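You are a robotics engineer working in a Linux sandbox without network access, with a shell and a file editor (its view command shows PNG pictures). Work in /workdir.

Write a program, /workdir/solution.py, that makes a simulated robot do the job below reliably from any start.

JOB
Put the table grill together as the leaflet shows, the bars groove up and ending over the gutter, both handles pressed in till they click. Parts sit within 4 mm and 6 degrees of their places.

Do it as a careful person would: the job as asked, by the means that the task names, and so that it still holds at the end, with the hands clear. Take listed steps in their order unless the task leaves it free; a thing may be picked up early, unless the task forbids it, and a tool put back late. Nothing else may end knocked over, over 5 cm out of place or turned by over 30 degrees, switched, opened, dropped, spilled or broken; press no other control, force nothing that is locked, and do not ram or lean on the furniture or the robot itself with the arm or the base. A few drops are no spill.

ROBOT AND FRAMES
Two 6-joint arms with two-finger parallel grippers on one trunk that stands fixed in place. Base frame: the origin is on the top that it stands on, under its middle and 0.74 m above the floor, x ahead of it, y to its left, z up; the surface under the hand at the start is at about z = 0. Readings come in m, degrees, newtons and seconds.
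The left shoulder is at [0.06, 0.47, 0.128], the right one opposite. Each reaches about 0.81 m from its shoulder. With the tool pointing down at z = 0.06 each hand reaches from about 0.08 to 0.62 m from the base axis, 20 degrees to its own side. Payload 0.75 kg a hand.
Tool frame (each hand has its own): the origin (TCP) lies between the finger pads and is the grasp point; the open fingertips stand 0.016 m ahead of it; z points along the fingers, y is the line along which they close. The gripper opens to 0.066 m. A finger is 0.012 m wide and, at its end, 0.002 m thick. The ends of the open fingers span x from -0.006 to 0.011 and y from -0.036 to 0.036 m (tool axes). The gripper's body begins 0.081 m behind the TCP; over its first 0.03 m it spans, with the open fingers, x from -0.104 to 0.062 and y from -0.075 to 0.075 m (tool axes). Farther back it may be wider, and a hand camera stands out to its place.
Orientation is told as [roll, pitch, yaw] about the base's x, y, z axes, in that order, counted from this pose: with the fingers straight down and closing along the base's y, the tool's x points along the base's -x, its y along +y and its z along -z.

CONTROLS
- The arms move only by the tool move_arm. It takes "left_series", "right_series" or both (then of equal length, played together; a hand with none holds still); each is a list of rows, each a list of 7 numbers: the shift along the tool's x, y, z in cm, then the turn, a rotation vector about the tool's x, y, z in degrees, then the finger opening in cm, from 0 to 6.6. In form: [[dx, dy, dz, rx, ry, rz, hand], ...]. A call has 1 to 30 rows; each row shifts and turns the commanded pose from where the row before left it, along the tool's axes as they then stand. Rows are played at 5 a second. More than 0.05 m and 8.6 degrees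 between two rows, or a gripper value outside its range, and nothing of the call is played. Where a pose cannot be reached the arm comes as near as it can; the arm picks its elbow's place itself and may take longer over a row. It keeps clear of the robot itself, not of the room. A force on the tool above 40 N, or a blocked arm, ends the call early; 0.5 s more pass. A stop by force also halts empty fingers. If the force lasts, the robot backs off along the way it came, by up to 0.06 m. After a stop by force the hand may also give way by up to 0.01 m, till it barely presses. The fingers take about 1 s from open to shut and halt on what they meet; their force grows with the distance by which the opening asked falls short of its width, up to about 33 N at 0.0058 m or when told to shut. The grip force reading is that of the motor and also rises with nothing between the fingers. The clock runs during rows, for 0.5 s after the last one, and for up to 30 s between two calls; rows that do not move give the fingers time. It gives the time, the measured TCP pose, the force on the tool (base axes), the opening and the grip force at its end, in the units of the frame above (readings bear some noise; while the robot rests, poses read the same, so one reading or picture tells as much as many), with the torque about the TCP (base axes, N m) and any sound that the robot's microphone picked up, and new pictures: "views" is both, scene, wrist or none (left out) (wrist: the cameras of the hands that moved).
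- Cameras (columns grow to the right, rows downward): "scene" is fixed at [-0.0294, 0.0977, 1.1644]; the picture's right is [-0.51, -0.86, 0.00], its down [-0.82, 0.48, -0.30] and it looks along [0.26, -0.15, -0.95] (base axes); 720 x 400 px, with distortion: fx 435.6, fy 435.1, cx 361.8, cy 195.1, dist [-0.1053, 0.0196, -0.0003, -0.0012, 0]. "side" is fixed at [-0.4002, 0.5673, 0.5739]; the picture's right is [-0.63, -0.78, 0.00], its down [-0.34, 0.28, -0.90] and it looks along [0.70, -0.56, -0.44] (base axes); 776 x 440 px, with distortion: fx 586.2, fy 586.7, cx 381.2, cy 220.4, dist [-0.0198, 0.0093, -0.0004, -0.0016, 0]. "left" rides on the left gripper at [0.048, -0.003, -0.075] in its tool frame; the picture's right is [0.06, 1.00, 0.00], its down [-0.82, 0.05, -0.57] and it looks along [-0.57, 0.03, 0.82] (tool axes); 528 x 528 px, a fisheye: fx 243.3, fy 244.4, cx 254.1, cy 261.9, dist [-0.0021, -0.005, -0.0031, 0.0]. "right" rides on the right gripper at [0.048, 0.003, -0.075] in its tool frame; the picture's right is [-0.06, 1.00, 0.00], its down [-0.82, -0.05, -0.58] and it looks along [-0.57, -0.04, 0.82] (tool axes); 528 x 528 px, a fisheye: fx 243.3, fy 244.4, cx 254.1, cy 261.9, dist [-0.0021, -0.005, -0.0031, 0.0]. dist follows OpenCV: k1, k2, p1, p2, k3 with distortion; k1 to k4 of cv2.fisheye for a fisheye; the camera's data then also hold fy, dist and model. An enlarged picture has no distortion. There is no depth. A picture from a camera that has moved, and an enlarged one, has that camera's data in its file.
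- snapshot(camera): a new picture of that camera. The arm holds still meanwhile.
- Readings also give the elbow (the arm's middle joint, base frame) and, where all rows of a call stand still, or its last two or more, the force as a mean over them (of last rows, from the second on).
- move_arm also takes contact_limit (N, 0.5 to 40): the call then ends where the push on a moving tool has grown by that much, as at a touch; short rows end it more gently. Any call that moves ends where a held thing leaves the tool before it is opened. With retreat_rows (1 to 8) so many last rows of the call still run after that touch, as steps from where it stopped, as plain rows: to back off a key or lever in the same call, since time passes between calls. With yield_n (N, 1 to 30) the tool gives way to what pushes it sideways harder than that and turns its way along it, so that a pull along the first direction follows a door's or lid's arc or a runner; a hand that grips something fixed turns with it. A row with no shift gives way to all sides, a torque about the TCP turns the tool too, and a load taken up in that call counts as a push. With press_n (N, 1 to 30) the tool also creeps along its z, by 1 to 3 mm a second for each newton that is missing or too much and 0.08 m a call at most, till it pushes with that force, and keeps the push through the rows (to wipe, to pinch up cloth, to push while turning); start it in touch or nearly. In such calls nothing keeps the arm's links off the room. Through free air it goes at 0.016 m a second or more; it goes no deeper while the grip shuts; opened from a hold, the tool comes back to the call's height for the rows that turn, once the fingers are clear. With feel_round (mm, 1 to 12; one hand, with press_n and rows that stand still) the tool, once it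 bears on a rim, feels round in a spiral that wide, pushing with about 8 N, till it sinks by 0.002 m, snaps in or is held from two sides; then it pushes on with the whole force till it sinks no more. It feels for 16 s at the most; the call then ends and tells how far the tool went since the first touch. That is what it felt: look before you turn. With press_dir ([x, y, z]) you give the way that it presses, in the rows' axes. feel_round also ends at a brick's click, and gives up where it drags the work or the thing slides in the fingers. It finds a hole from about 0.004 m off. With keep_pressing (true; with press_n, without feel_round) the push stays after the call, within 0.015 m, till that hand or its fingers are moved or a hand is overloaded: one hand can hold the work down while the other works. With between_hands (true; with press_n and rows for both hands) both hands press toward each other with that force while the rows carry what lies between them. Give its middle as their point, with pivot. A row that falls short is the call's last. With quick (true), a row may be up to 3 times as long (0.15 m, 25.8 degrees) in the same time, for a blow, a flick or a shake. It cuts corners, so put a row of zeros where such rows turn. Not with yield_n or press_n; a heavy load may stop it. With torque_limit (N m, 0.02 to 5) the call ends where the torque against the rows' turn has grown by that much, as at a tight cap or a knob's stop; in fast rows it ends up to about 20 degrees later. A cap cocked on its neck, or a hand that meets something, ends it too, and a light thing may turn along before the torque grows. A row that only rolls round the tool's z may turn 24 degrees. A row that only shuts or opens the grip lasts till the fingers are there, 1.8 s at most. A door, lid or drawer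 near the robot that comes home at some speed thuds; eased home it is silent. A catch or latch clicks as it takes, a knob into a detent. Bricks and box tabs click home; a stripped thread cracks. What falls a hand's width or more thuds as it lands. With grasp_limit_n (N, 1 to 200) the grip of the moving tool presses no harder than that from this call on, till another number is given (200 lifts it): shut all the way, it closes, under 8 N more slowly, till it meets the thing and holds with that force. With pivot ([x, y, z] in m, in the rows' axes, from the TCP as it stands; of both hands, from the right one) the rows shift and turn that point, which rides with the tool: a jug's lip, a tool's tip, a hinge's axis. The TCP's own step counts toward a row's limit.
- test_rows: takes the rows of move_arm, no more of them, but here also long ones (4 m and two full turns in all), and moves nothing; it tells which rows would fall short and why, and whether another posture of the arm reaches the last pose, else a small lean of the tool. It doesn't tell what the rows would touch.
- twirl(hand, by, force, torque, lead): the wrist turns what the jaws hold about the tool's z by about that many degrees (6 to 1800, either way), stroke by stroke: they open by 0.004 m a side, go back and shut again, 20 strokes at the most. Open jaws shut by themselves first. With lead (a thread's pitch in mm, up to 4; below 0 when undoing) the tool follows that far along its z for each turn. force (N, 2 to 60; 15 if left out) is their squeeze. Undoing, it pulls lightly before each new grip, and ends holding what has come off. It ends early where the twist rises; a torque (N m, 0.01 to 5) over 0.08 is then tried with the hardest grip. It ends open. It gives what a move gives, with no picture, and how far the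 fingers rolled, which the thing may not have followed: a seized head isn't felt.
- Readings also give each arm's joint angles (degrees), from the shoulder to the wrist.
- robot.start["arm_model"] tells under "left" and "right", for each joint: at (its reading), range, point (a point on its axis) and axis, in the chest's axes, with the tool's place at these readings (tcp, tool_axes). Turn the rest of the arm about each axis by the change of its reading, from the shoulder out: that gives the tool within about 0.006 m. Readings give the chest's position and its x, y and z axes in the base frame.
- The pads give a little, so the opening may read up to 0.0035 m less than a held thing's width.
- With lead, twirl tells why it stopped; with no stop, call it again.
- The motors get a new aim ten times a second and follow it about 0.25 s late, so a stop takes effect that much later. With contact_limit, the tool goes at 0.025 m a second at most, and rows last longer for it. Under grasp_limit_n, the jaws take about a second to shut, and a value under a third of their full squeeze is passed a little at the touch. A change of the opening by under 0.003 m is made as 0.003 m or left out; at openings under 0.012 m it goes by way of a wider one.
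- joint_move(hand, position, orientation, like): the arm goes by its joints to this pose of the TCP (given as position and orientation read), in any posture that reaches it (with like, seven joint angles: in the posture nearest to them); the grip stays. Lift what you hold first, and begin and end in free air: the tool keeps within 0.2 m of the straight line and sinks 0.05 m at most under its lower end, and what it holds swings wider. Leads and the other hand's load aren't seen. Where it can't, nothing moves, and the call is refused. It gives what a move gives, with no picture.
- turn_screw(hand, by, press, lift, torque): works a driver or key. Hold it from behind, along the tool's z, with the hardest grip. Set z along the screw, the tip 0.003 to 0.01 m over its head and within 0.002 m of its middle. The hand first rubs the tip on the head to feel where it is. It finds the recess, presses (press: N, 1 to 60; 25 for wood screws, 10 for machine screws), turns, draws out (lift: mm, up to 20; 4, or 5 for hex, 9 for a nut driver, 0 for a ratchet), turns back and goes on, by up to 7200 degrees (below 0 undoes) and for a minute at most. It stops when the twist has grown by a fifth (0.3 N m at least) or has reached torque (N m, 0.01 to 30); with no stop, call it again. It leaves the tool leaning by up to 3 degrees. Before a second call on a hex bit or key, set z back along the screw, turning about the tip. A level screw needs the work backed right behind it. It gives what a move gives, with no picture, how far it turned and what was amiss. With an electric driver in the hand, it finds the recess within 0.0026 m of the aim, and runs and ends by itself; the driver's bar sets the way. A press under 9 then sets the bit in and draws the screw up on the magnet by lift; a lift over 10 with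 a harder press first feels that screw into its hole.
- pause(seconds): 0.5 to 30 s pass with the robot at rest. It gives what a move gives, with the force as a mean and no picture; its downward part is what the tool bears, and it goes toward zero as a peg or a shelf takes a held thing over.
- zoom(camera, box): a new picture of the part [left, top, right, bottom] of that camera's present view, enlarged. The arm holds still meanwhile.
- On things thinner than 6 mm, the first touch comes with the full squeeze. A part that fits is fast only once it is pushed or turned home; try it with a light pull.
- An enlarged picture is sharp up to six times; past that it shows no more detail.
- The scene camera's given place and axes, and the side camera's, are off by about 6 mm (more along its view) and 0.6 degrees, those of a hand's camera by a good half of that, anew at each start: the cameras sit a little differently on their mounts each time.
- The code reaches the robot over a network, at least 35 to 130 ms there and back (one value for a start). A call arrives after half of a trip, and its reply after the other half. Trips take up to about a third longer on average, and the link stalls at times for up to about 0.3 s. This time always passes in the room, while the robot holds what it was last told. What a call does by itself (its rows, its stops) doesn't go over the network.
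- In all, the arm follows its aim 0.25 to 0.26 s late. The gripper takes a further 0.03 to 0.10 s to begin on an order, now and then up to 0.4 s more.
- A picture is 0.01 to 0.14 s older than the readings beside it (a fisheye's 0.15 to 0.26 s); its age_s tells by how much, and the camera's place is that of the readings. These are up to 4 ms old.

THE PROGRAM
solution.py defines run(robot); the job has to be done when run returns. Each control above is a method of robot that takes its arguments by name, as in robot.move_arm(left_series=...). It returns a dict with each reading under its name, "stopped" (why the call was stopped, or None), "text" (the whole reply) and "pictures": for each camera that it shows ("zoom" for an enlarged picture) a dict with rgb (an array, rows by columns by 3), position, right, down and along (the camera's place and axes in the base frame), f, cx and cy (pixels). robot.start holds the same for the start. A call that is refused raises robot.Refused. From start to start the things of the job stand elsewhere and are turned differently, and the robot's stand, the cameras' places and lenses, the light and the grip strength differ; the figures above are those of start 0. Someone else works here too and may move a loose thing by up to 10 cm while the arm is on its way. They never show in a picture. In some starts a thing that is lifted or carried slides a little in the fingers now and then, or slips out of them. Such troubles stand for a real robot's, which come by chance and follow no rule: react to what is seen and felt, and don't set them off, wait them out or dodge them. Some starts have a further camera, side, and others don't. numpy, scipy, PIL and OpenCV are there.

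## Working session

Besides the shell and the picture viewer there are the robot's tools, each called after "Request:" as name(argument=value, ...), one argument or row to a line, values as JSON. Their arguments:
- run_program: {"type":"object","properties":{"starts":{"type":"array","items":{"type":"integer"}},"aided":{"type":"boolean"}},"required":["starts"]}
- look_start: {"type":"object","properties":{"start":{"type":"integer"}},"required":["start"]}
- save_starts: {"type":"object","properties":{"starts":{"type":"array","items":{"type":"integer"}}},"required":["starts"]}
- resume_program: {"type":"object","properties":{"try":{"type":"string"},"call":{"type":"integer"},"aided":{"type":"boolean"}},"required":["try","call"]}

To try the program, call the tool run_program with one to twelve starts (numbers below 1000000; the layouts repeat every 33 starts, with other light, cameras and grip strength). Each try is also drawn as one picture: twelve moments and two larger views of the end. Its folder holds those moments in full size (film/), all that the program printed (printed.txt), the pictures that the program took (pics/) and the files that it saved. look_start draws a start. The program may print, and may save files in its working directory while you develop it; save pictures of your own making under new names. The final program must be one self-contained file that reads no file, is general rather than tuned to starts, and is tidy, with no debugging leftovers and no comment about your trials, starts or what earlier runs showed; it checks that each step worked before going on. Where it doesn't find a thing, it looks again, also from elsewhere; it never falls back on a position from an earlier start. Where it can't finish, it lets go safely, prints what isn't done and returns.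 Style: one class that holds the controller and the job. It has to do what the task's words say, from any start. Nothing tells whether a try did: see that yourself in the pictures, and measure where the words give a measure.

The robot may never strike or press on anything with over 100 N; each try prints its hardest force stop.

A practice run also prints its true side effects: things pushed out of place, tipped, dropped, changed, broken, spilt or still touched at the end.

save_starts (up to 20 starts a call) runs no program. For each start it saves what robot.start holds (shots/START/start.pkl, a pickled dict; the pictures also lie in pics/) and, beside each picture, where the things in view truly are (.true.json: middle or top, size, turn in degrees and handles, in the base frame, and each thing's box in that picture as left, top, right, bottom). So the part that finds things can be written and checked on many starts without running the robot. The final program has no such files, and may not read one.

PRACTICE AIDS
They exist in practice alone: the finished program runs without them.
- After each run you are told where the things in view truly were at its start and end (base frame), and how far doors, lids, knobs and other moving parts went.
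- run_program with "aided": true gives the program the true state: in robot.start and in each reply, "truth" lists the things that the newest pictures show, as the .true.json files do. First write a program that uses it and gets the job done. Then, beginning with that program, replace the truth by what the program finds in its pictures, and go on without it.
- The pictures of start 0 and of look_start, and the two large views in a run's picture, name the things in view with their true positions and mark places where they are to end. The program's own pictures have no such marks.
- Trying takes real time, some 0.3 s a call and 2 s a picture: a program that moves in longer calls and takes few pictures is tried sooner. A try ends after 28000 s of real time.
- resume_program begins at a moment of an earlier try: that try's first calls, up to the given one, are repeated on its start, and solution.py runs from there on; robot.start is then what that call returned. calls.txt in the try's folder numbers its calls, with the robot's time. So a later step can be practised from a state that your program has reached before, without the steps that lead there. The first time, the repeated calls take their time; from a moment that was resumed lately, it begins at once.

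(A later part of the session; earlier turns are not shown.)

```bash
cd /workdir; cat src/d_find.py
```

```text
# ---------------------------------------------------------------- finding things

STOCK = {"pan": 1, "bar": 6, "handle": 2, "gutter": 1, "brick": 2, "cup": 1, "rail": 2, "block": 1, "rail rack": 1,
         "bar rack": 1}
# The ways a thing can lie: its turn about x and y from upright, the yaw after which its look repeats, and how much
# better it has to fit in that way than in the usual one.
RESTS = {"firebox": [(0, 0, 360, 0)], "pan": [(0, 0, 180, 0)], "block": [(0, 0, 180, 0)],
         "bar rack": [(0, 0, 180, 0)], "rail rack": [(0, 0, 180, 0)],
         "bar": [(0, 0, 180, 0), (41, 0, 360, 0.07), (90, 0, 360, 0.12), (180, 0, 180, 0.12)],
         "handle": [(85, 0, 360, 0), (62, 0, 360, 0.01), (0, 0, 180, 0.08), (110, 0, 360, 0.03), (75, 15, 360, 0.03),
                    (75, -15, 360, 0.03)],
         "gutter": [(0, 0, 180, 0), (90, 0, 360, 0.13)], "brick": [(0, 0, 180, 0), (90, 0, 180, 0.05)],
         "cup": [(0, 0, 1, 0), (90, 0, 360, 0.05)], "rail": [(0, 0, 180, 0), (90, 0, 360, 0)]}
# Colour beside the table's (logarithms of brightness, red over green, blue over green), and its spread.
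WOOD = ((-0.18, 0, -0.01), (0.25, 0.04, 0.06))
STEEL = ((-0.13, -0.17, 0.21), (0.35, 0.05, 0.06))
COLOURS = {"firebox": ((-0.53, -0.18, 0.26), (0.3, 0.05, 0.06)), "leaflet": ((0.42, -0.17, 0.24), (0.25, 0.05, 0.08)),
           "pan": ((-0.35, -0.07, 0.15), (0.25, 0.03, 0.04)), "bar": ((-0.68, -0.38, 0.6), (0.35, 0.11, 0.15)),
           "handle": ((-0.48, 0.33, -0.07), (0.3, 0.1, 0.12)), "brick": ((0.22, -0.01, -0.04), (0.12, 0.03, 0.04)),
           "rail": ((-0.33, -0.1, 0.13), (0.35, 0.07, 0.09)), "gutter": STEEL, "cup": STEEL,
           "block": WOOD, "bar rack": WOOD, "rail rack": WOOD}
FIXTURES = ("leaflet", "block", "bar rack", "rail rack")
CELL = 2.5 * MM
DIRECTIONS = 12


def tones(log):
    return np.stack([log.mean(-1), log[..., 0] - log[..., 1], log[..., 2] - log[..., 1]], -1)


def likeness(kind, colour):
    mean, deviation = COLOURS[kind]
    return 1 / (1 + (((colour - np.float32(mean)) / np.float32(deviation)) ** 2).sum(-1) / 4) ** 2


def rest_pose(kind, about_x, about_y):
    T = spin(y=about_y) @ spin(x=about_x)
    return shifted(T, -UP * apply(T, SHAPES[kind].corners)[:, 2].min())


def top_points(shape, T, count=24):
    """Points of the shape's surface, evenly spread as seen from above, in its own frame."""
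    corners = apply(T, shape.corners)
    low, high = corners.min(0), corners.max(0)
    feet = np.random.default_rng(0).uniform(low, high, (25 * count, 3))
    columns = feet[:, None] * [1, 1, 0] + np.arange(high[2], low[2] - MM, -0.7 * MM)[:, None] * UP
    columns = apply(inv(T), columns)
    points = []
    for column in columns:
        inside = depth_inside(shape, column) > 0
        if inside.any() and len(points) < count:
            points.append(column[inside.argmax()])
    return np.array(points)


def balanced(directions):
    """Weights that lend the few edges of a rare direction more say."""
    alike = (np.abs(directions @ directions.T) > 0.95).sum(1)
    return alike ** -0.5 / (alike ** -0.5).sum()


def top_view(views, low, high):
    """Pictures taken from one place, laid on the table with two pixels to a cell; and where they show it."""
    x, y = (np.arange(a, b, CELL / 2) for a, b in zip(low, high))
    grid = np.stack([*np.meshgrid(x, y, indexing="ij"), np.zeros((len(x), len(y)))], -1)
    image, best = np.zeros(grid.shape, np.float32), np.zeros(grid.shape[:2])
    for view in views:
        pixels = project(view, apply(inv(view.T), grid))
        shown = in_view(view, pixels, 1)
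        layer = np.log(sample(view.image, pixels))
        if (shown & (best > 0)).any():
            layer += np.median((image - layer)[shown & (best > 0)], axis=0)
        quality = shown * view.f[0] * np.clip(np.minimum(pixels, view.size - pixels).min(-1) / 10, 0, 1)
        image[quality > best] = layer[quality > best]
        best = np.maximum(best, quality)
    return image, best > 0


def edge_maps(image, shown):
    """For each direction of an edge's normal: how clearly such an edge runs through or near each cell."""
    image = cv2.GaussianBlur(image, (0, 0), 0.7)
    slopes = np.gradient(image, axis=(0, 1))
    shown = cv2.erode(shown.astype(np.uint8), np.ones((7, 7)))
    i, j = np.mgrid[-5:6, -5:6]
    maps = []
    for angle in np.arange(DIRECTIONS) * np.pi / DIRECTIONS:
        c, s = np.cos(angle), np.sin(angle)
        kernel = np.exp(-(c * i + s * j) ** 2 / 0.5 - (c * j - s * i) ** 2 / 10)
        across, along = (norm(cv2.filter2D(slopes[0] * float(a) + slopes[1] * float(b), -1, kernel / kernel.sum()), axis=2)
                         for a, b in ((c, s), (-s, c)))
        strength = np.maximum(across - 1.5 * along, 0) ** 2
        strength = cv2.dilate(strength / (strength + 0.025 ** 2), np.ones((3, 3))) * shown
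        maps.append((strength - 0.5 * cv2.blur(strength, (25, 25)))[::2, ::2])
    return np.array(maps)


def make_chart(views, low, high):
    """The table between two corners as seen from one place: its edges, and its colours beside the table's own."""
    image, shown = top_view(views, low, high)
    colour = tones(image)
    warmth = colour[..., 1] - colour[..., 2]
    colour -= np.median(colour[shown & (np.abs(warmth - np.percentile(warmth[shown], 70)) < 0.1)], axis=0)
    return Record(views=views, low=low, eye=views[0].T[:3, 3], shown=shown, colour=colour, maps=edge_maps(image, shown))


def shadow_of(eye, points):
    """Where the eye sees points against the table."""
    return eye[:2] + (points - eye)[..., :2] * eye[2] / np.maximum(eye[2] - points[..., 2:], 0.01)


def chart_pixels(chart, points):
    return (shadow_of(chart.eye, points) - chart.low)[..., ::-1] / (CELL / 2)


def direction_of(runs):
    """The numbers of the edge maps for lines on the table."""
    return np.rint(np.arctan2(runs[..., 0], -runs[..., 1]) * DIRECTIONS / np.pi).astype(int) % DIRECTIONS


@functools.cache
def spots_of(kind, rest):
    return top_points(SHAPES[kind], rest_pose(kind, *RESTS[kind][rest][:2]))


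def guesses(chart, kind, maps, free, lift=0.0):
    """Likely poses of a thing at some height, the best first, from sliding its outline over the chart's maps."""
    shape, pad, low, eye = SHAPES[kind], 130, chart.low, chart.eye
    hue = likeness(kind, chart.colour)[::2, ::2] * free
    stack = np.pad(np.clip(np.array([*maps, hue]) * free * 150 + 75, 0, 255).astype(np.uint8),
                   ((0, 0), (pad, 2 * pad), (pad, 2 * pad)), constant_values=75)
    size = int(np.clip(0.17 * eye[2] / CELL, 24, 90))
    windows = np.lib.stride_tricks.sliding_window_view(stack, (size, size), (1, 2))
    promising = cv2.dilate(cv2.blur(hue, (4, 4)), np.ones((31, 31))) > 0.4
    found = []
    for number, (about_x, about_y, period, _) in enumerate(RESTS[kind]):
        rest = shifted(rest_pose(kind, about_x, about_y), lift * UP)
        mid, half = apply(rest, shape.mid), shape.half @ rest[:3, :3].T
        usable = np.flatnonzero(~hidden_by(shape, apply(inv(rest), 50 * UP), shape.mid)
                                & (np.abs(half[:, 2]) < 0.8 * norm(half, axis=1)))
        weight = balanced(half[usable] / norm(half[usable], axis=1)[:, None])
        chosen = usable[np.searchsorted(np.cumsum(weight), (np.arange(110) + 0.5) / 110)]
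        faces = apply(rest, spots_of(kind, number)[:16])
        yaws = np.arange(0, period, np.clip(0.25 / norm(mid[:, :2], axis=1).max(), 2, 12)) * DEG
        turns = np.swapaxes(about(2, yaws), 1, 2)
        points = np.vstack([mid[chosen], faces]) @ turns
        halves, one, other = (v[chosen] @ rest[:3, :3].T @ turns for v in (shape.half, shape.one, shape.other))
        for i, j in itertools.product(*(range(0, n, size) for n in hue.shape)):
            if not promising[i:i + size, j:j + size].any():
                continue
            sight = eye - [*(low + CELL * (np.array([i, j]) + size / 2)), 0]
            flat = shadow_of(sight, points)
            cells = np.clip(np.rint(flat / CELL).astype(int), -pad, pad) + [i + pad, j + pad]
            bins = direction_of(shadow_of(sight, points[:, :110] + halves) - flat[:, :110])
            facing = one @ sight > 0, other @ sight > 0
            seen = np.where(shape.smooth[chosen], np.abs(one @ sight) < 0.25 * norm(sight), facing[0] | facing[1])
            scores = np.zeros((len(yaws), size, size), np.float32)
            for k, (cell, use) in enumerate(zip(cells, seen)):
                edges = windows[bins[k, use], cell[:110][use, 0], cell[:110][use, 1]].sum(0, dtype=np.uint16)
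                hues = windows[-1, cell[110:, 0], cell[110:, 1]].sum(0, dtype=np.uint16)
                scores[k] = edges * np.float32(1 / max(use.sum(), 1)) + hues * np.float32(0.5 / len(faces))
            top = scores.max(0)
            for a, b in np.argwhere((top == cv2.dilate(top, np.ones((5, 5)))) & (top > 165)):
                T = pose([*(low + CELL * np.array([i + a, j + b])), 0], about(2, yaws[scores[:, a, b].argmax()]))
                found.append(Record(kind=kind, T=T @ rest, rest=number, score=(top[a, b] - 112.5) / 150))
    return sorted(found, key=lambda guess: -guess.score)


def firmness(fit):
    """The share of the pieces that lie on edges, taken in the direction of shift where it is least."""
    if not fit.count:
        return 0.0
    push = fit.found.jacobian[:, :2]
    push = push / (norm(fit.found.jacobian[:, :3], axis=1)[:, None] + 1e-9)
    every, held = ((push.T * weight) @ push for weight in (fit.found.weight, fit.found.weight * fit.agreement))
    return np.linalg.eigvals(np.linalg.solve(every + 0.5 * np.eye(2), held)).real.min()


def conviction(fit):
    """How far a fit stands out from what chance edges would give."""
    return (fit.support - 0.35) * fit.count ** 0.5


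def resting_spread(kind, T):
    """How far a guessed pose may be off."""
    if kind == "handle":
        return spread((3, 3, 3), (12, 6, 6), T[:3, :3])
    return spread((2.5, 2.5, 1), (8, 1, 1.5) if kind == "bar" else (1.5, 1, 1.5), T[:3, :3])


def find_leaflet(chart):
    """The leaflet's board, from where a broad and deep field of white begins."""
    white = (chart.shown & (likeness("leaflet", chart.colour) > 0.3)).astype(np.float32)
    band = cv2.blur(white, (round(0.42 / (CELL / 2)), 3), borderType=cv2.BORDER_CONSTANT)
    broad = (band.max(1) > 0.5).astype(np.float32)
    rows = np.flatnonzero((broad > 0) & (np.convolve(broad, np.ones(60))[59:] > 40))
    if not len(rows):
        return []
    foot = chart.low + CELL / 2 * np.array([rows[0], band[rows[0]:rows[0] + 10].mean(0).argmax()])
    return [Record(kind="leaflet", T=pose([*foot, 0]))]


def racks_under(kind, things):
    """Poses of a rack that would hold the most of the bars or rails found."""
    if kind == "bar rack":
        held = [level(t.T) @ spin(z=90) for t in things if t.kind == "bar"]
        seats = np.array([[x * MM, 0, 0] for x in NOTCHES])
    else:
        held = [level(t.T) for t in things if t.kind == "rail"]
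        seats = np.array([[0, s * 25 * MM, 0] for s in SIDES])
    poses = [T @ pose(-seat) for T in held for seat in seats]
    filled = [sum(norm(apply(P, seats) - T[:3, 3], axis=1).min() < 0.008 for T in held) for P in poses]
    return [Record(kind=kind, rest=0, score=0, T=P) for P, n in zip(poses, filled) if n == max(filled)]


def judge(chart, guess, things, covariance):
    """Fits a guess to the chart's pictures, and scores it by its edges and its colour."""
    shape = SHAPES[guess.kind]
    blockers = [(SHAPES[t.kind], t.T) for t in things if t.kind not in FIXTURES]
    outline = apply(guess.T, shape.mid[::3])
    sights = [Record(view=v, camera=v.T, doubt=None, blockers=blockers) for v in chart.views[1:] or chart.views
              if in_view(v, project(v, apply(inv(v.T), outline))).any()]
    fit = fit_pose(sights, shape, guess.T, covariance, tries=12)
    colour = sample(chart.colour, chart_pixels(chart, apply(fit.T, spots_of(guess.kind, guess.rest)))[None])[0]
    score = 0.45 * fit.support + 0.3 * firmness(fit) + 0.25 * likeness(guess.kind, colour).mean()
    return Record(kind=guess.kind, T=fit.T, rest=guess.rest, score=score, eye=chart.eye, count=fit.count)


def uncovered(chart, things):
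    """Where the chart shows none of these things."""
    free = chart.shown.astype(np.uint8)
    for thing in things:
        for solid in SHAPES[thing.kind].solids:
            cv2.fillConvexPoly(free, cv2.convexHull(np.rint(chart_pixels(chart, apply(thing.T, solid))).astype(np.int32)), 0)
    return free


def survey(chart, wanted, known):
    """Seeks the wanted numbers of things on the table."""
    things = list(known)

    def unclaimed(kind):
        """Where the things known so far leave room to see one of this kind."""
        return uncovered(chart, [t for t in things if t.kind == kind or t.kind not in FIXTURES[kind != "handle":]])

    def is_free(guess):
        pixels = chart_pixels(chart, apply(guess.T, spots_of(guess.kind, guess.rest)))
        return sample(free, pixels[None]).mean() > (0.2 if guess.kind in FIXTURES else 0.6)

    def rated(guess):
        fit = judge(chart, guess, things, resting_spread(guess.kind, guess.T))
        fit.score -= RESTS[guess.kind][guess.rest][3]
        return fit

    for kind, count in wanted.items():
        if not count:
            continue
        free, fits = unclaimed(kind), []
        waiting = racks_under(kind, things) if kind.endswith("rack") else []
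        if kind != "bar rack":
            waiting += guesses(chart, kind, chart.maps, free[::2, ::2])
        for _ in range(25 + 5 * count):
            waiting = [g for g in waiting[:400] if is_free(g)]
            if not count or not waiting:
                break
            first, rivals = waiting[0], {}
            near = [g for g in waiting if norm((g.T - first.T)[:2, 3]) < (0.03 if kind == "handle" else 0.012)]
            for guess in near:
                rivals.setdefault(guess.rest, guess)
            waiting = [g for g in waiting if g is not first and not any(
                g.rest == r.rest and norm((g.T - r.T)[:2, 3]) < 0.008 for r in rivals.values())]
            fits.append(max(map(rated, rivals.values()), key=lambda f: f.score))
            if fits[-1].score > 0.64 and is_free(fits[-1]) and kind != "bar rack":
                things.append(fits.pop())
                free, count = unclaimed(kind), count - 1
        for fit in sorted(fits, key=lambda f: -f.score):
            if count and fit.score > (0.25 if kind == "bar rack" else 0.42) and is_free(fit):
                things.append(fit)
                free, count = unclaimed(kind), count - 1
    return things[len(known):]


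def middle_of(kind, T):
    return apply(T, (SHAPES[kind].low + SHAPES[kind].high) / 2)


def alike(one, other, distance=0.014):
    """Whether two finds stand for the same thing at the same place."""
    return (one.kind == other.kind and norm(middle_of(one.kind, one.T) - middle_of(one.kind, other.T)) < distance
            and (one.kind == "cup" or abs(one.T[:3, 0] @ other.T[:3, 0]) > 0.95))


def leanings(kind, T, eye, solids):
    """The poses that look much like T from the eye, and in which both ends of the part bear on something."""
    middle = middle_of(kind, T)
    ray, across = (eye - middle) / (eye - middle)[2], level(T)[:3, 1]
    pitches = np.arange(-42, 43, 21 if kind in ("handle", "cup") else 6) * DEG + np.arcsin(T[2, 0])
    poses = np.array([pose(middle + ray * (height - middle[2]), turn(across * pitch)) @ pose(-middle) @ T
                      for height in np.arange(0.006, 0.15, 0.009) for pitch in pitches])
    spheres = shape_spheres(SHAPES[kind], poses)
    spheres[..., 3] = 0.005
    front = (spheres[0, :, :3] - middle_of(kind, poses[0])) @ poses[0, :3, 0] > 0
    gaps = np.array([np.minimum(clearance(end, solids, 0.01), height_of(end)) for end in (spheres[:, front], spheres[:, ~front])])
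    misfit = np.abs(gaps + 0.004).max(0)
    return poses[[k for k in np.argsort(misfit) if misfit[k] < 0.006]]


def strays(chart, kind, known):
    """Likely poses, the best first, of a part that may have fallen anywhere, also onto or against the known things."""
    solids = [(SHAPES[t.kind], t.T) for t in known if t.kind != "leaflet"]
    explained = np.zeros(chart.maps.shape, np.uint8)
    for shape, T in solids:
        sight = Record(view=chart.views[0], camera=chart.views[0].T, blockers=[s for s in solids if s[1] is not T])
        mid, half = seen_pieces(sight, shape, T)
        ends = np.stack([chart_pixels(chart, mid + s * half) / 2 for s in SIDES], 1)
        for number, line in zip(direction_of((ends[:, 1] - ends[:, 0])[:, ::-1]), np.rint(ends).astype(np.int32)):
            for k in (-1, 0, 1):
                cv2.polylines(explained[(number + k) % DIRECTIONS], [line], False, 1, 2)
    maps = np.where(explained > 0, np.minimum(chart.maps, 0.25), chart.maps)
    free = uncovered(chart, [t for t in known if t.kind == "leaflet"])
    found = [g for lift in (0.01, 0.05, 0.1) for g in guesses(chart, kind, maps, free[::2, ::2], lift)]
    places, fits = [], []
    for guess in sorted(found, key=lambda g: -g.score)[:300]:
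        place = Record(kind=kind, T=pose([*shadow_of(chart.eye, middle_of(kind, guess.T)), 0]) @ level(pose(axes=guess.T[:3, :3])))
        if len(places) < 14 and sum(alike(place, other, 0.02) for other in places) < 2:
            places.append(place)
            for T in leanings(kind, guess.T, chart.eye, solids)[:6]:
                fit = judge(chart, Record(kind=kind, T=T, rest=guess.rest), known, spread(4, (12, 3, 2), T[:3, :3]))
                fit.score += guess.score
                fits.append(fit)
    best = []
    for fit in sorted(fits, key=lambda f: -f.score):
        if fit.count > 15 and not any(alike(fit, other, 0.025) for other in best + known):
            best.append(fit)
    return best
```

```bash
cd /workdir; sed -n 1,470p src/f_job.py
```

```text
# ---------------------------------------------------------------- the controller and the job

FRICTION = np.array([0.3, 0.65, 0.46, 0.22, 0.18, 0.35]) * DEG
CAMERA_NOISE = spread(0.4, 0.12)
WIDE_OPEN = 0.066
STAND_OFF = 0.055
TABLE = (np.array([0.03, -0.68]), np.array([0.78, 0.72]))
HAND_OVER, PUT_DOWN = 6.0, 18.0
PATIENCE = 12


class Trouble(Exception):
    """Something did not go as planned."""


class Lost(Trouble):
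    """A thing is not where it was thought to be."""


def backed(T, distance=STAND_OFF):
    return T @ pose([0, 0, -distance])


def raised(T, height):
    return pose(UP * height) @ T


def among(thing, things):
    return any(thing is other for other in things)


class GrillBuilder:
    """Finds the parts, calibrates both arms on the firebox and builds the grill step by step."""

    def __init__(self, robot):
        self.robot, self.rng = robot, np.random.default_rng(0)
        self.hands = [self.make_hand("left", 0), self.make_hand("right", 18)]
        self.furniture = [(MAST, np.eye(4))] + [(FOOT, pose(h.arm.shoulder * [1, 1, 0])) for h in self.hands]
        self.things, self.placed, self.phantoms, self.firebox = [], {}, [], None
        self.scene_error, self.clicked, self.fallen = np.eye(4), False, []
        deviations = np.r_[np.array([1.2, 1.2, 1.2, 3, 3, 3]) * DEG, [4 * MM] * 3, [0.6 * DEG] * 3,
                           [4 * MM] * 3, [0.7 * DEG] * 3]
        self.covariance = np.diag(np.r_[deviations, deviations, [1e-5] * 6] ** 2)

    def make_hand(self, name, first):
        start = self.robot.start
        arm, T, lens = arm_geometry(start, name), read_pose(start, name), make_view(start["pictures"][name])
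        return Record(name=name, arm=arm, lens=lens, q=inverse(arm, T)[0], lag=np.zeros(6), opening=WIDE_OPEN,
                      gap=WIDE_OPEN, load=None, hold=None, width=0.0, anchors=0, offsets=np.zeros(6), base=np.eye(4),
                      eye=inv(T) @ lens.T, span=slice(first, first + 18), side=np.sign(arm.shoulder[1]))

    def other(self, hand):
        return self.hands[hand is self.hands[0]]

    # ------------------------------------------------------------ where everything is

    def tool(self, hand, q=None):
        return hand.base @ forward(hand.arm, hand.q if q is None else q)[0]

    def joints_for(self, hand, T):
        return inverse(hand.arm, inv(hand.base) @ T)

    def note(self, reply):
        """Takes in the readings. The joints trail their aims by `lag`."""
        self.clicked |= bool(re.search(r"heard.*(snap|click)", reply["text"]))
        for hand in self.hands:
            q = inverse(hand.arm, read_pose(reply, hand.name))[0] + hand.offsets
            hand.q, hand.lag = q, hand.lag + hand.q - q
            hand.gap, hand.force = reply[hand.name + "_finger_gap"], np.array(reply[hand.name + "_ft_force"])
            if hand.load:
                hand.load.T = self.tool(hand) @ hand.hold

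    def solids(self, *without):
        return [(SHAPES[t.kind], t.T) for t in self.things if not among(t, without)]

    def arm_solids(self, hand, q=None):
        q = hand.q if q is None else q
        return gripper_solids(self.tool(hand, q), hand.gap) + link_solids(hand.arm, q)

    def nearest_hand(self, T):
        return min(self.hands, key=lambda hand: norm(T[:3, 3] - hand.arm.shoulder))

    def loose(self, kind):
        return [t for t in self.things if t.kind == kind and not among(t, self.placed.values())]

    def rooms(self, hand, q, gap=0.0):
        """How far the arm and its load stay from the table and from each other thing, at the joint angles q."""
        T = self.tool(hand, q)
        spheres = [gripper_spheres(T, max(hand.gap, hand.opening, gap)), forearm_spheres(hand.arm, q)]
        if hand.load:
            spheres.append(shape_spheres(SHAPES[hand.load.kind], T @ hand.hold))
        spheres = np.concatenate(spheres, -2)
        solids = self.solids(hand.load) + self.furniture + self.arm_solids(self.other(hand))
        return np.concatenate([clearances(spheres, solids), height_of(spheres)[..., None]], -1)

    # ------------------------------------------------------------ moving

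    def play(self, hand, path, still=0, unload=False, **options):
        """Runs through joint angles, aiming past each by the joints' friction. To unload is to give up a push."""
        q, lag = hand.q, np.clip(hand.lag, -FRICTION, FRICTION)
        aims, run = [q + (hand.lag if unload else lag)], np.zeros(6)
        for target in path:
            moves, way = np.abs(target - q) > 0.08 * DEG, np.sign(target - q)
            run = np.where(moves, (way * run > 0) * run + target - q, run)
            q, lag = np.where(moves, target, q), np.where(moves, way * np.maximum(way * lag, 0.85 * FRICTION), lag)
            aims.append(q + lag)
        rows = rows_through(forward(hand.arm, np.array(aims + aims[-1:] * still) - hand.offsets)[0], hand.opening)
        for first in range(0, len(rows), 30):
            reply = self.robot.move_arm(**{hand.name + "_series": rows[first:first + 30]}, **options)
            if reply["stopped"]:
                break
        hand.lag = aims[-1] - hand.q
        self.note(reply)
        hand.lag = np.where(np.abs(run) > 3 * DEG, np.sign(run) * FRICTION, hand.lag)
        if reply["stopped"] or options:
            hand.lag = np.zeros(6)
        for each in self.hands:
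            if each.load and each.gap < max(each.width - 0.006, 0.4 * each.width):
                self.fallen, each.load = [each.load], None
                raise Lost(f"the {self.fallen[0].kind} has slipped out of the fingers")
        if reply["stopped"] and not options:
            raise Trouble(reply["stopped"])
        return reply

    def follow(self, hand, corners, stride, **options):
        """Goes along a line through joint angles, easing in and out, with rows no longer than stride."""
        dense = np.vstack([np.linspace(a, b, 12, endpoint=False) for a, b in zip([hand.q, *corners], corners)]
                          + [corners[-1]])
        T = forward(hand.arm, dense)[0]
        length = np.r_[0, np.cumsum(separation(T[1:], T[:-1], 0.28) + 1e-9)]
        calls = int(length[-1] / (20 * stride)) + 1
        for k in range(calls):
            count = int(length[-1] / calls / stride) + 2
            paces = np.minimum(np.minimum(np.arange(1, count + 3), np.arange(count + 2, 0, -1)), 3)
            marks = (k + np.cumsum(paces) / paces.sum()) * length[-1] / calls
            self.play(hand, np.column_stack([np.interp(marks, length, angles) for angles in dense.T]), **options)

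    def glide(self, hand, T, stride=0.012, **options):
        """Goes straight to the tool pose T."""
        start = self.tool(hand)
        twist = twist_between(start, T)
        q, slack = self.joints_for(hand, np.array([nudged(start, twist * u) for u in np.linspace(0.2, 1, 5)]))
        if slack.min() < -6 * DEG:
            raise Trouble("out of reach")
        self.follow(hand, q, stride, **options)

    def settle(self, hand, T, tolerance=1.0 * MM, tries=3):
        """Corrects what the soft joints left over, sideways more finely than along the fingers."""
        pushed = np.zeros(3)
        for _ in range(tries):
            miss = twist_between(self.tool(hand), T)
            pushed += miss[:3]
            if norm(miss * [1, 1, 0.4, 0.04, 0.04, 0.08]) < tolerance:
                break
            if norm(pushed) > 0.012 and norm(hand.force) > 14:
                raise Trouble("the hand is held back")
            if norm(miss * [1, 1, 1, 0.2, 0.2, 0.2]) > 0.015:
                self.glide(hand, T)
            else:
                self.play(hand, [hand.q + 0.85 * (self.joints_for(hand, T)[0] - hand.q)])

    def route(self, hand, goal, tries=700):
        """Corners of a way to the joint angles `goal` that soon gains room from everything, and keeps it.

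        Branches are grown from both ends, upward first, till two of them can be joined.
        """
        ends = self.tool(hand, np.array([hand.q, goal]))
        given = np.minimum(self.rooms(hand, np.array([hand.q, goal])), 0.031)[:, None] - 0.003
        least_slack, slope, most = min(self.joints_for(hand, ends)[1].min(), 0) - DEG, 0.35, 0.028

        def is_free(a, b):
            path = np.linspace(a, b, int(np.abs(b - a).max() / 0.04) + 3)
            T = self.tool(hand, path)
            again, slack = self.joints_for(hand, T)
            need = np.minimum((given + slope * separation(ends[:, None], T, 0.1)[..., None]).min(0), most)
            return (slack.min() > least_slack and np.abs(again - path).max() < 0.01
                    and all((self.rooms(hand, path[part]) >= need[part]).all() for part in (slice(-1, 0, -5), slice(None))))

        if is_free(hand.q, goal):
            return [goal]
        trees, lift = ([[hand.q]], [[goal]]), np.array([0, -1, 0, 0, 0.4, 0])
        for k in range(tries):
            slope, most = (slope, most) if k < 250 else (0.12, 0.02)
            own, others = trees[k % 2], trees[1 - k % 2]
            branch = own[self.rng.integers(len(own)) if k > 3 else 0]
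            size = (0.12, 0.3)[k // 2] if k < 4 else self.rng.choice([0.06, 0.15, 0.4])
            branch = branch + [branch[-1] + size * (lift if k < 4 else 0.6 * lift + self.rng.normal(size=6))]
            if not is_free(*branch[-2:]):
                continue
            own.append(branch)
            for other in sorted(others, key=lambda way: len(way) + norm(way[-1] - branch[-1]))[:3]:
                if is_free(branch[-1], other[-1]):
                    way = (branch + other[::-1])[::-1 if k % 2 else 1]
                    for n in range(len(way) - 2, 0, -1):
                        if is_free(way[n - 1], way[n + 1]):
                            del way[n]
                    return way[1:]
        raise Trouble("no free way")

    def travel(self, hand, T, still=0):
        self.follow(hand, self.route(hand, self.joints_for(hand, T)[0]), 0.028 if hand.load else 0.034, still=still)

    def retire(self, hand, out_of_sight=False):
        """Takes the arm out of the other's way, or right out of the scene camera's view of the table."""
        place, yaw = ((-0.02, 0.8, 0.25), 100) if out_of_sight else ((0.33, 0.5, 0.3), 0)
        T = pose(np.array(place) * [1, hand.side, 1], about(2, hand.side * yaw * DEG) @ DOWN_AXES)
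        if norm((self.tool(hand) - T)[:3, 3]) > 0.03:
            self.travel(hand, T)

    def open_to(self, hand, opening):
        hand.opening = float(np.clip(opening, 0.012, WIDE_OPEN))
        if abs(hand.gap - hand.opening) > 0.002:
            self.play(hand, [], still=2)

    # ------------------------------------------------------------ looking

    def sight(self, hand, view, q, subject):
        """What a picture from this hand's camera at q can show of the subject."""
        hands = gripper_solids(self.tool(hand, q), hand.gap) + self.arm_solids(self.other(hand))
        solids = [(shape, T) for shape, T in self.solids(subject) if norm((T - subject.T)[:2, 3]) < 0.3]
        return Record(view=view, camera=self.tool(hand, q) @ hand.eye, doubt=None, hands=hands, blockers=hands + solids)

    def sensitivity(self, hand, q):
        """How the firebox's apparent pose, seen at q, hangs on the calibration; and that pose's covariance."""
        T, axes, points = forward(hand.arm, q)
        camera, spot = hand.base @ T @ hand.eye, self.firebox.T[:3, 3]
        H, from_camera = np.zeros((6, 42)), lever(spot - camera[:3, 3])
        H[:, 36:] = np.eye(6)
        H[:, hand.span] = -np.hstack([np.vstack([np.cross(axes, spot - points).T, axes.T]),
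                                      lever(spot - hand.arm.shoulder), from_camera @ np.kron(np.eye(2), T[:3, :3])])
        return H, H @ self.covariance @ H.T + from_camera @ CAMERA_NOISE @ from_camera.T

    def loosen_firebox(self, shift_mm, turn_deg):
        self.covariance[36:, 36:] += spread((shift_mm, shift_mm, 0), (0, 0, turn_deg))

    def anchor(self, hand, view):
        """Improves the calibration by the firebox in a new picture. Gives the camera's pose, or None."""
        H, S = self.sensitivity(hand, hand.q)
        sight = self.sight(hand, view, hand.q, self.firebox)
        doubt = np.sqrt(np.trace(S[:3, :3]))
        fit = fit_pose([sight], SHAPES["firebox"], self.firebox.T, S, tries=300 if doubt > 0.006 else 32)
        if fit.count < 60 or min(fit.support, firmness(fit)) < 0.45:
            return None
        hand.anchors += 1
        gain = self.covariance @ H.T @ inv(S)
        change = gain @ twist_between(self.firebox.T, fit.T)
        self.covariance -= gain @ (S - inv(inv(S) + fit.information)) @ gain.T
        self.firebox.T = nudged(self.firebox.T, change[36:])
        for thing in self.placed.values():
            thing.T = self.firebox.T @ thing.within
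        for each in self.hands:
            joints, base, eye = change[each.span].reshape(3, 6)
            each.offsets, each.q, each.eye = each.offsets + joints, each.q + joints, nudged(each.eye, eye)
            each.base = nudged(pose(each.arm.shoulder), base) @ pose(-each.arm.shoulder) @ each.base
        return self.firebox.T @ inv(fit.T) @ sight.camera

    def look(self, hand, subject, closely=True):
        """Takes a picture from where the hand is, enlarged if the subject is small in it."""
        view = make_view(self.robot.snapshot(camera=hand.name)["pictures"][hand.name])
        camera = self.firebox and self.anchor(hand, view)
        sight = self.sight(hand, view, hand.q, subject)
        sight.anchored, sight.wide = camera is not None, view
        sight.camera, sight.doubt = (camera, CAMERA_NOISE) if sight.anchored else (sight.camera, 6 * CAMERA_NOISE)
        points = apply(inv(sight.camera) @ subject.T, SHAPES[subject.kind].corners)
        pixels = project(view, points)
        size = max(np.ptp(pixels, axis=0).max() * 1.3, 0.2 * view.f[0] / norm(points.mean(0)))
        corners = (pixels.min(0) + pixels.max(0)) / 2 + np.array([[-0.5], [0.5]]) * size
        if closely and size < 300 and in_view(view, corners.mean(0), 90):
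            area = np.clip(corners, 0, view.size).astype(int).ravel().tolist()
            sight.view = make_view(self.robot.zoom(camera=hand.name, box=area)["pictures"]["zoom"])
        return sight

    def telling(self, sight, subject):
        """What a sight would tell about the subject's pose, as an information matrix."""
        mid, half = seen_pieces(sight, SHAPES[subject.kind], subject.T)
        if len(mid) < 8:
            return np.zeros((6, 6))
        *_, jacobian, weight = edge_motion(sight.view, sight.camera, mid, half, subject.T[:3, 3])
        from_camera = lever(subject.T[:3, 3] - sight.camera[:3, 3])
        edges = (jacobian.T * weight) @ jacobian / 6 + 1e-6 * np.eye(6)
        return inv(inv(edges) + from_camera @ CAMERA_NOISE @ from_camera.T)

    def go_and_look(self, hand, subject, earlier=(), distances=(0.16, 0.26), lowest=35, margin=0.03):
        """Goes to the free place from which a picture adds most to what is known of the subject, and takes it."""
        count, rng = 1500, self.rng
        far = rng.uniform(*distances, count) + 0.2 * (rng.random(count) < 0.3) * rng.random(count)
        aim = about(2, rng.uniform(0, 2 * np.pi, count)) @ about(1, np.arccos(rng.uniform(-1, -np.sin(lowest * DEG), count)))
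        cameras = np.tile(np.eye(4), (count, 1, 1))
        cameras[:, :3, 3] = middle_of(subject.kind, subject.T) - far[:, None] * aim[..., 2]
        cameras[:, :3, :3] = aim @ about(2, rng.uniform(0, 2 * np.pi, count)) @ about(0, -rng.uniform(0.15, 0.5, count))
        q, slack = self.joints_for(hand, cameras @ inv(hand.eye))
        cost = 0.35 * np.abs(q - hand.q).max(1) + 8 * np.maximum(far - distances[1], 0)
        order = [k for k in np.argsort(cost + 0.8 * rng.random(count)) if slack[k] > 3 * DEG][:90]
        order = [k for k, room in zip(order, self.rooms(hand, q[order], WIDE_OPEN) if order else ())
                 if room.min() > margin][:20]
        prior = inv(inv(spread(5, 5)) + sum(self.telling(sight, subject) for sight in earlier))
        merits = []
        for k in order:
            doubt = self.sensitivity(hand, q[k])[1] if subject is self.firebox else prior
            told = self.telling(self.sight(hand, hand.lens, q[k], subject), subject)
            merits.append(np.linalg.slogdet(np.eye(6) + doubt @ told)[1] / 2 - cost[k])
        for best in np.argsort(merits)[::-1][:4]:
            try:
                way = self.route(hand, q[order[best]], 60)
            except Trouble:
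                continue
            self.follow(hand, way, 0.034, still=2)
            self.open_to(hand, WIDE_OPEN)
            return self.look(hand, subject, closely=subject is not self.firebox)
        raise Trouble(f"no place to see the {subject.kind} from")

    def scan(self):
        """A chart of the table from the scene camera, with both arms out of the way: the whole, then enlarged parts."""
        for hand in self.hands:
            self.retire(hand, out_of_sight=True)
        views = [make_view(self.robot.snapshot(camera="scene")["pictures"]["scene"])]
        whole = views[0]
        grid = np.stack(np.meshgrid(*(np.arange(a, b, 0.02) for a, b in zip(*TABLE)), [0.0]), -1).reshape(-1, 3)
        pixels = project(whole, apply(inv(whole.T), grid))
        pixels = pixels[in_view(whole, pixels, 0)]
        size = whole.size / np.clip(whole.T[2, 3] / whole.f[0] / 0.0008, 2, 6)

        def starts(values, axis):
            count = int(max(0, np.ceil((np.ptp(values) - size[axis]) / (size[axis] - 8)))) + 1
            return np.linspace(values.min(), values.max() - size[axis], count).clip(0, whole.size[axis] - size[axis])

        for y in starts(pixels[:, 1], 1):
            for x in starts(pixels[np.abs(pixels[:, 1] - y - size[1] / 2) < size[1] / 2 + 3, 0], 0):
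                area = [int(x), int(y), int(x + size[0]), int(y + size[1])]
                views.append(make_view(self.robot.zoom(camera="scene", box=area)["pictures"]["zoom"]))
        for view in views:
            view.T = self.scene_error @ view.T
        return make_chart(views, *TABLE)

    def take_stock(self, kind):
        """Finds anew everything that is not built in, and searches on where a part of this kind is missing."""
        steady = self.placed and self.check_grill()
        chart = self.scan()
        known = [t for t in self.things if t.kind == "leaflet"] or find_leaflet(chart)
        seen = [] if steady else survey(chart, {"firebox": 1}, known)
        if not steady:
            self.adopt((seen or self.look_around("firebox"))[0])
        known += [self.firebox, *self.placed.values()]
        found = survey(chart, {each: count - sum(t.kind == each for t in known) for each, count in STOCK.items()}, known)
        for thing in found:
            before = next((t for t in self.things if alike(t, thing)), None)
            thing.merit = before.merit if before else 30 * bool(self.things)
        self.things = known + [t for t in found if not any(alike(t, phantom) for phantom in self.phantoms)]
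        if not steady:
            self.calibrate()
        if seen:
            error = level(self.firebox.T) @ inv(level(seen[0].T))
            self.scene_error = error @ self.scene_error
            for thing in found:
                thing.T = error @ thing.T
        if sum(t.kind == kind for t in self.things) < STOCK[kind]:
            self.seek(kind, chart)

    def adopt(self, found):
        """Takes a find for the firebox, with all that is built into it."""
        self.firebox = Record(kind="firebox", T=level(found.T))
        for thing in self.placed.values():
            thing.T = self.firebox.T @ thing.within
        self.loosen_firebox(12, 1.5)

    def calibrate(self):
        """Learns each arm's errors, and the firebox's place, from pictures of the firebox."""
        for hand in self.hands:
            self.retire(hand)
            good, needed = 0, max(8 - hand.anchors, 2)
            for _ in range(2 * needed + 2):
                if good < needed:
                    distances, margin = ((0.22, 0.34), 0.03) if good > 1 else ((0.3, 0.36), 0.039)
                    good += self.go_and_look(hand, self.firebox, (), distances, 40, margin).anchored
            self.retire(hand)
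            if good < 0.6 * needed:
                raise Lost("the firebox is not where it was seen")

    def check_grill(self):
        """Tells whether the firebox stands where it stood. Parts that have left their seats count as loose again."""
        sights = []
        for hand in self.hands * 2:
            if sum(sight.anchored for sight in sights) < 2:
                self.retire(self.other(hand))
                self.loosen_firebox(2, 0.7)
                sights.append(self.go_and_look(hand, self.firebox, (), (0.22, 0.32), 45))
        sights = [sight for sight in sights if sight.anchored]
        for step in reversed(STEPS):
            thing = self.placed.get(step.name)
            if sights and thing and not any(t.kind in COVERS.get(step.kind, ()) for t in self.placed.values()):
                blockers = self.solids(thing)
                if not self.sits([Record(**vars(s) | {"blockers": s.hands + blockers}) for s in sights], step, thing):
                    hand, closer = self.nearest_hand(thing.T), []
                    self.retire(self.other(hand))
                    for _ in range(2):
                        closer.append(self.go_and_look(hand, thing, closer))
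                    if not self.sits(closer, step, thing):
                        del self.placed[step.name]
        return bool(sights)

    def sits(self, sights, step, thing):
        fit = fit_pose(sights, SHAPES[thing.kind], self.firebox.T @ thing.within, spread(2, 2))
        distance, angle = mismatch(thing.kind, fit.T, self.firebox.T @ step.seat)
        return fit.support > 0.45 and distance < 3.8 * MM and angle < 5.5 * DEG

    def close_charts(self, kind):
        """Charts from the hand cameras, one after the other: where something fell, then all over the table."""
        spots = [thing.T[:2, 3] for thing in self.fallen] + list(itertools.product((0.42, 0.2), (0.12, -0.12, 0.36, -0.36)))
        for spot in np.array(spots):
            target = Record(kind="cup", T=pose([*spot, 0.03]))
            hand = self.nearest_hand(target.T)
            self.retire(self.other(hand))
            with contextlib.suppress(Trouble):
                sight = self.go_and_look(hand, target, (), (0.3, 0.36), 55)
                sight.wide.T = sight.camera
                yield make_chart([sight.wide], spot - 0.22, spot + 0.22)

    def look_around(self, kind):
        for chart in self.close_charts(kind):
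            if found := survey(chart, {kind: 1}, []):
                return found
        raise Lost(f"the {kind} is not to be seen")

    def seek(self, kind, chart):
        """Looks for a part that may have fallen onto other things, till a closer look bears out one of the finds."""
        for count, chart in enumerate(itertools.chain([chart], self.close_charts(kind))):
            finds = strays(chart, kind, self.things)[:6]
            finds.sort(key=lambda find: 0.2 * sum(alike(find, phantom) for phantom in self.phantoms) - find.score)
            for thing in finds[:1 if count else 3]:
                thing.merit = 30
                self.things.append(thing)
                try:
                    return self.inspect(self.nearest_hand(thing.T), thing)
                except Trouble:
                    self.things = [t for t in self.things if t is not thing]

    def refit(self, thing, sights):
        """The best fit of a loose thing to the sights, over the ways that it may lie."""
        def best_of(poses, shift, turn, tries):
            fits = [fit_pose(sights, shape, T, spread(shift, turn, T[:3, :3]), tries) for T in poses]
            return [fit for fit in fits if not any(alike(Record(kind=kind, T=fit.T), t, 0.01) for t in others)]

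        kind, shape, others = thing.kind, SHAPES[thing.kind], [t for t in self.things if t is not thing]
        fits = [Record(T=thing.T, support=0, count=1, each=np.zeros(len(sights)))]
        fits += best_of([thing.T] if thing.eye is None else rolled(kind, thing.T, thing.eye), 5,
                        (9, 5, 5) if kind == "handle" else (5, 1.5, 2), 48)
        best = max(fits, key=conviction)
        if len(sights) > 1 and (best.each[-2:].min() < 0.55 or thing.merit > 10):
            eye = thing.T[:3, 3] + UP if thing.eye is None else thing.eye
            middle = pose(middle_of(kind, np.eye(4)))
            for roll in range(0, 180 if kind == "brick" else 360, 30):
                poses = leanings(kind, thing.T @ middle @ spin(x=roll) @ inv(middle), eye, self.solids(thing))
                fits += best_of(poses[:3], 7, (12, 4, 3), 16)
            best = max(fits, key=conviction)
            best = max([best] + best_of([best.T], 4, (8, 2, 2), 48), key=conviction)
        if kind == "handle":
            poses = [best.T @ spin(x=roll) for roll in (-30, -15, 0, 15, 30, 150, 165, 180, 195, 210)]
            best = max([best] + best_of(poses, 1.5, (7, 2, 2), 16), key=conviction)
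        return best

    def inspect(self, hand, thing):
        """Measures a loose thing and its neighbours from two sides."""
        self.retire(self.other(hand))
        sights = [self.go_and_look(hand, thing)]
        while True:
            sights.append(self.go_and_look(hand, thing, sights))
            fit = self.refit(thing, sights)
            if fit.each[-2:].min() > 0.5 or (len(sights) == 4 and fit.support > 0.45):
                break
            if fit.each[-1] < 0.35 or len(sights) == 4:
```

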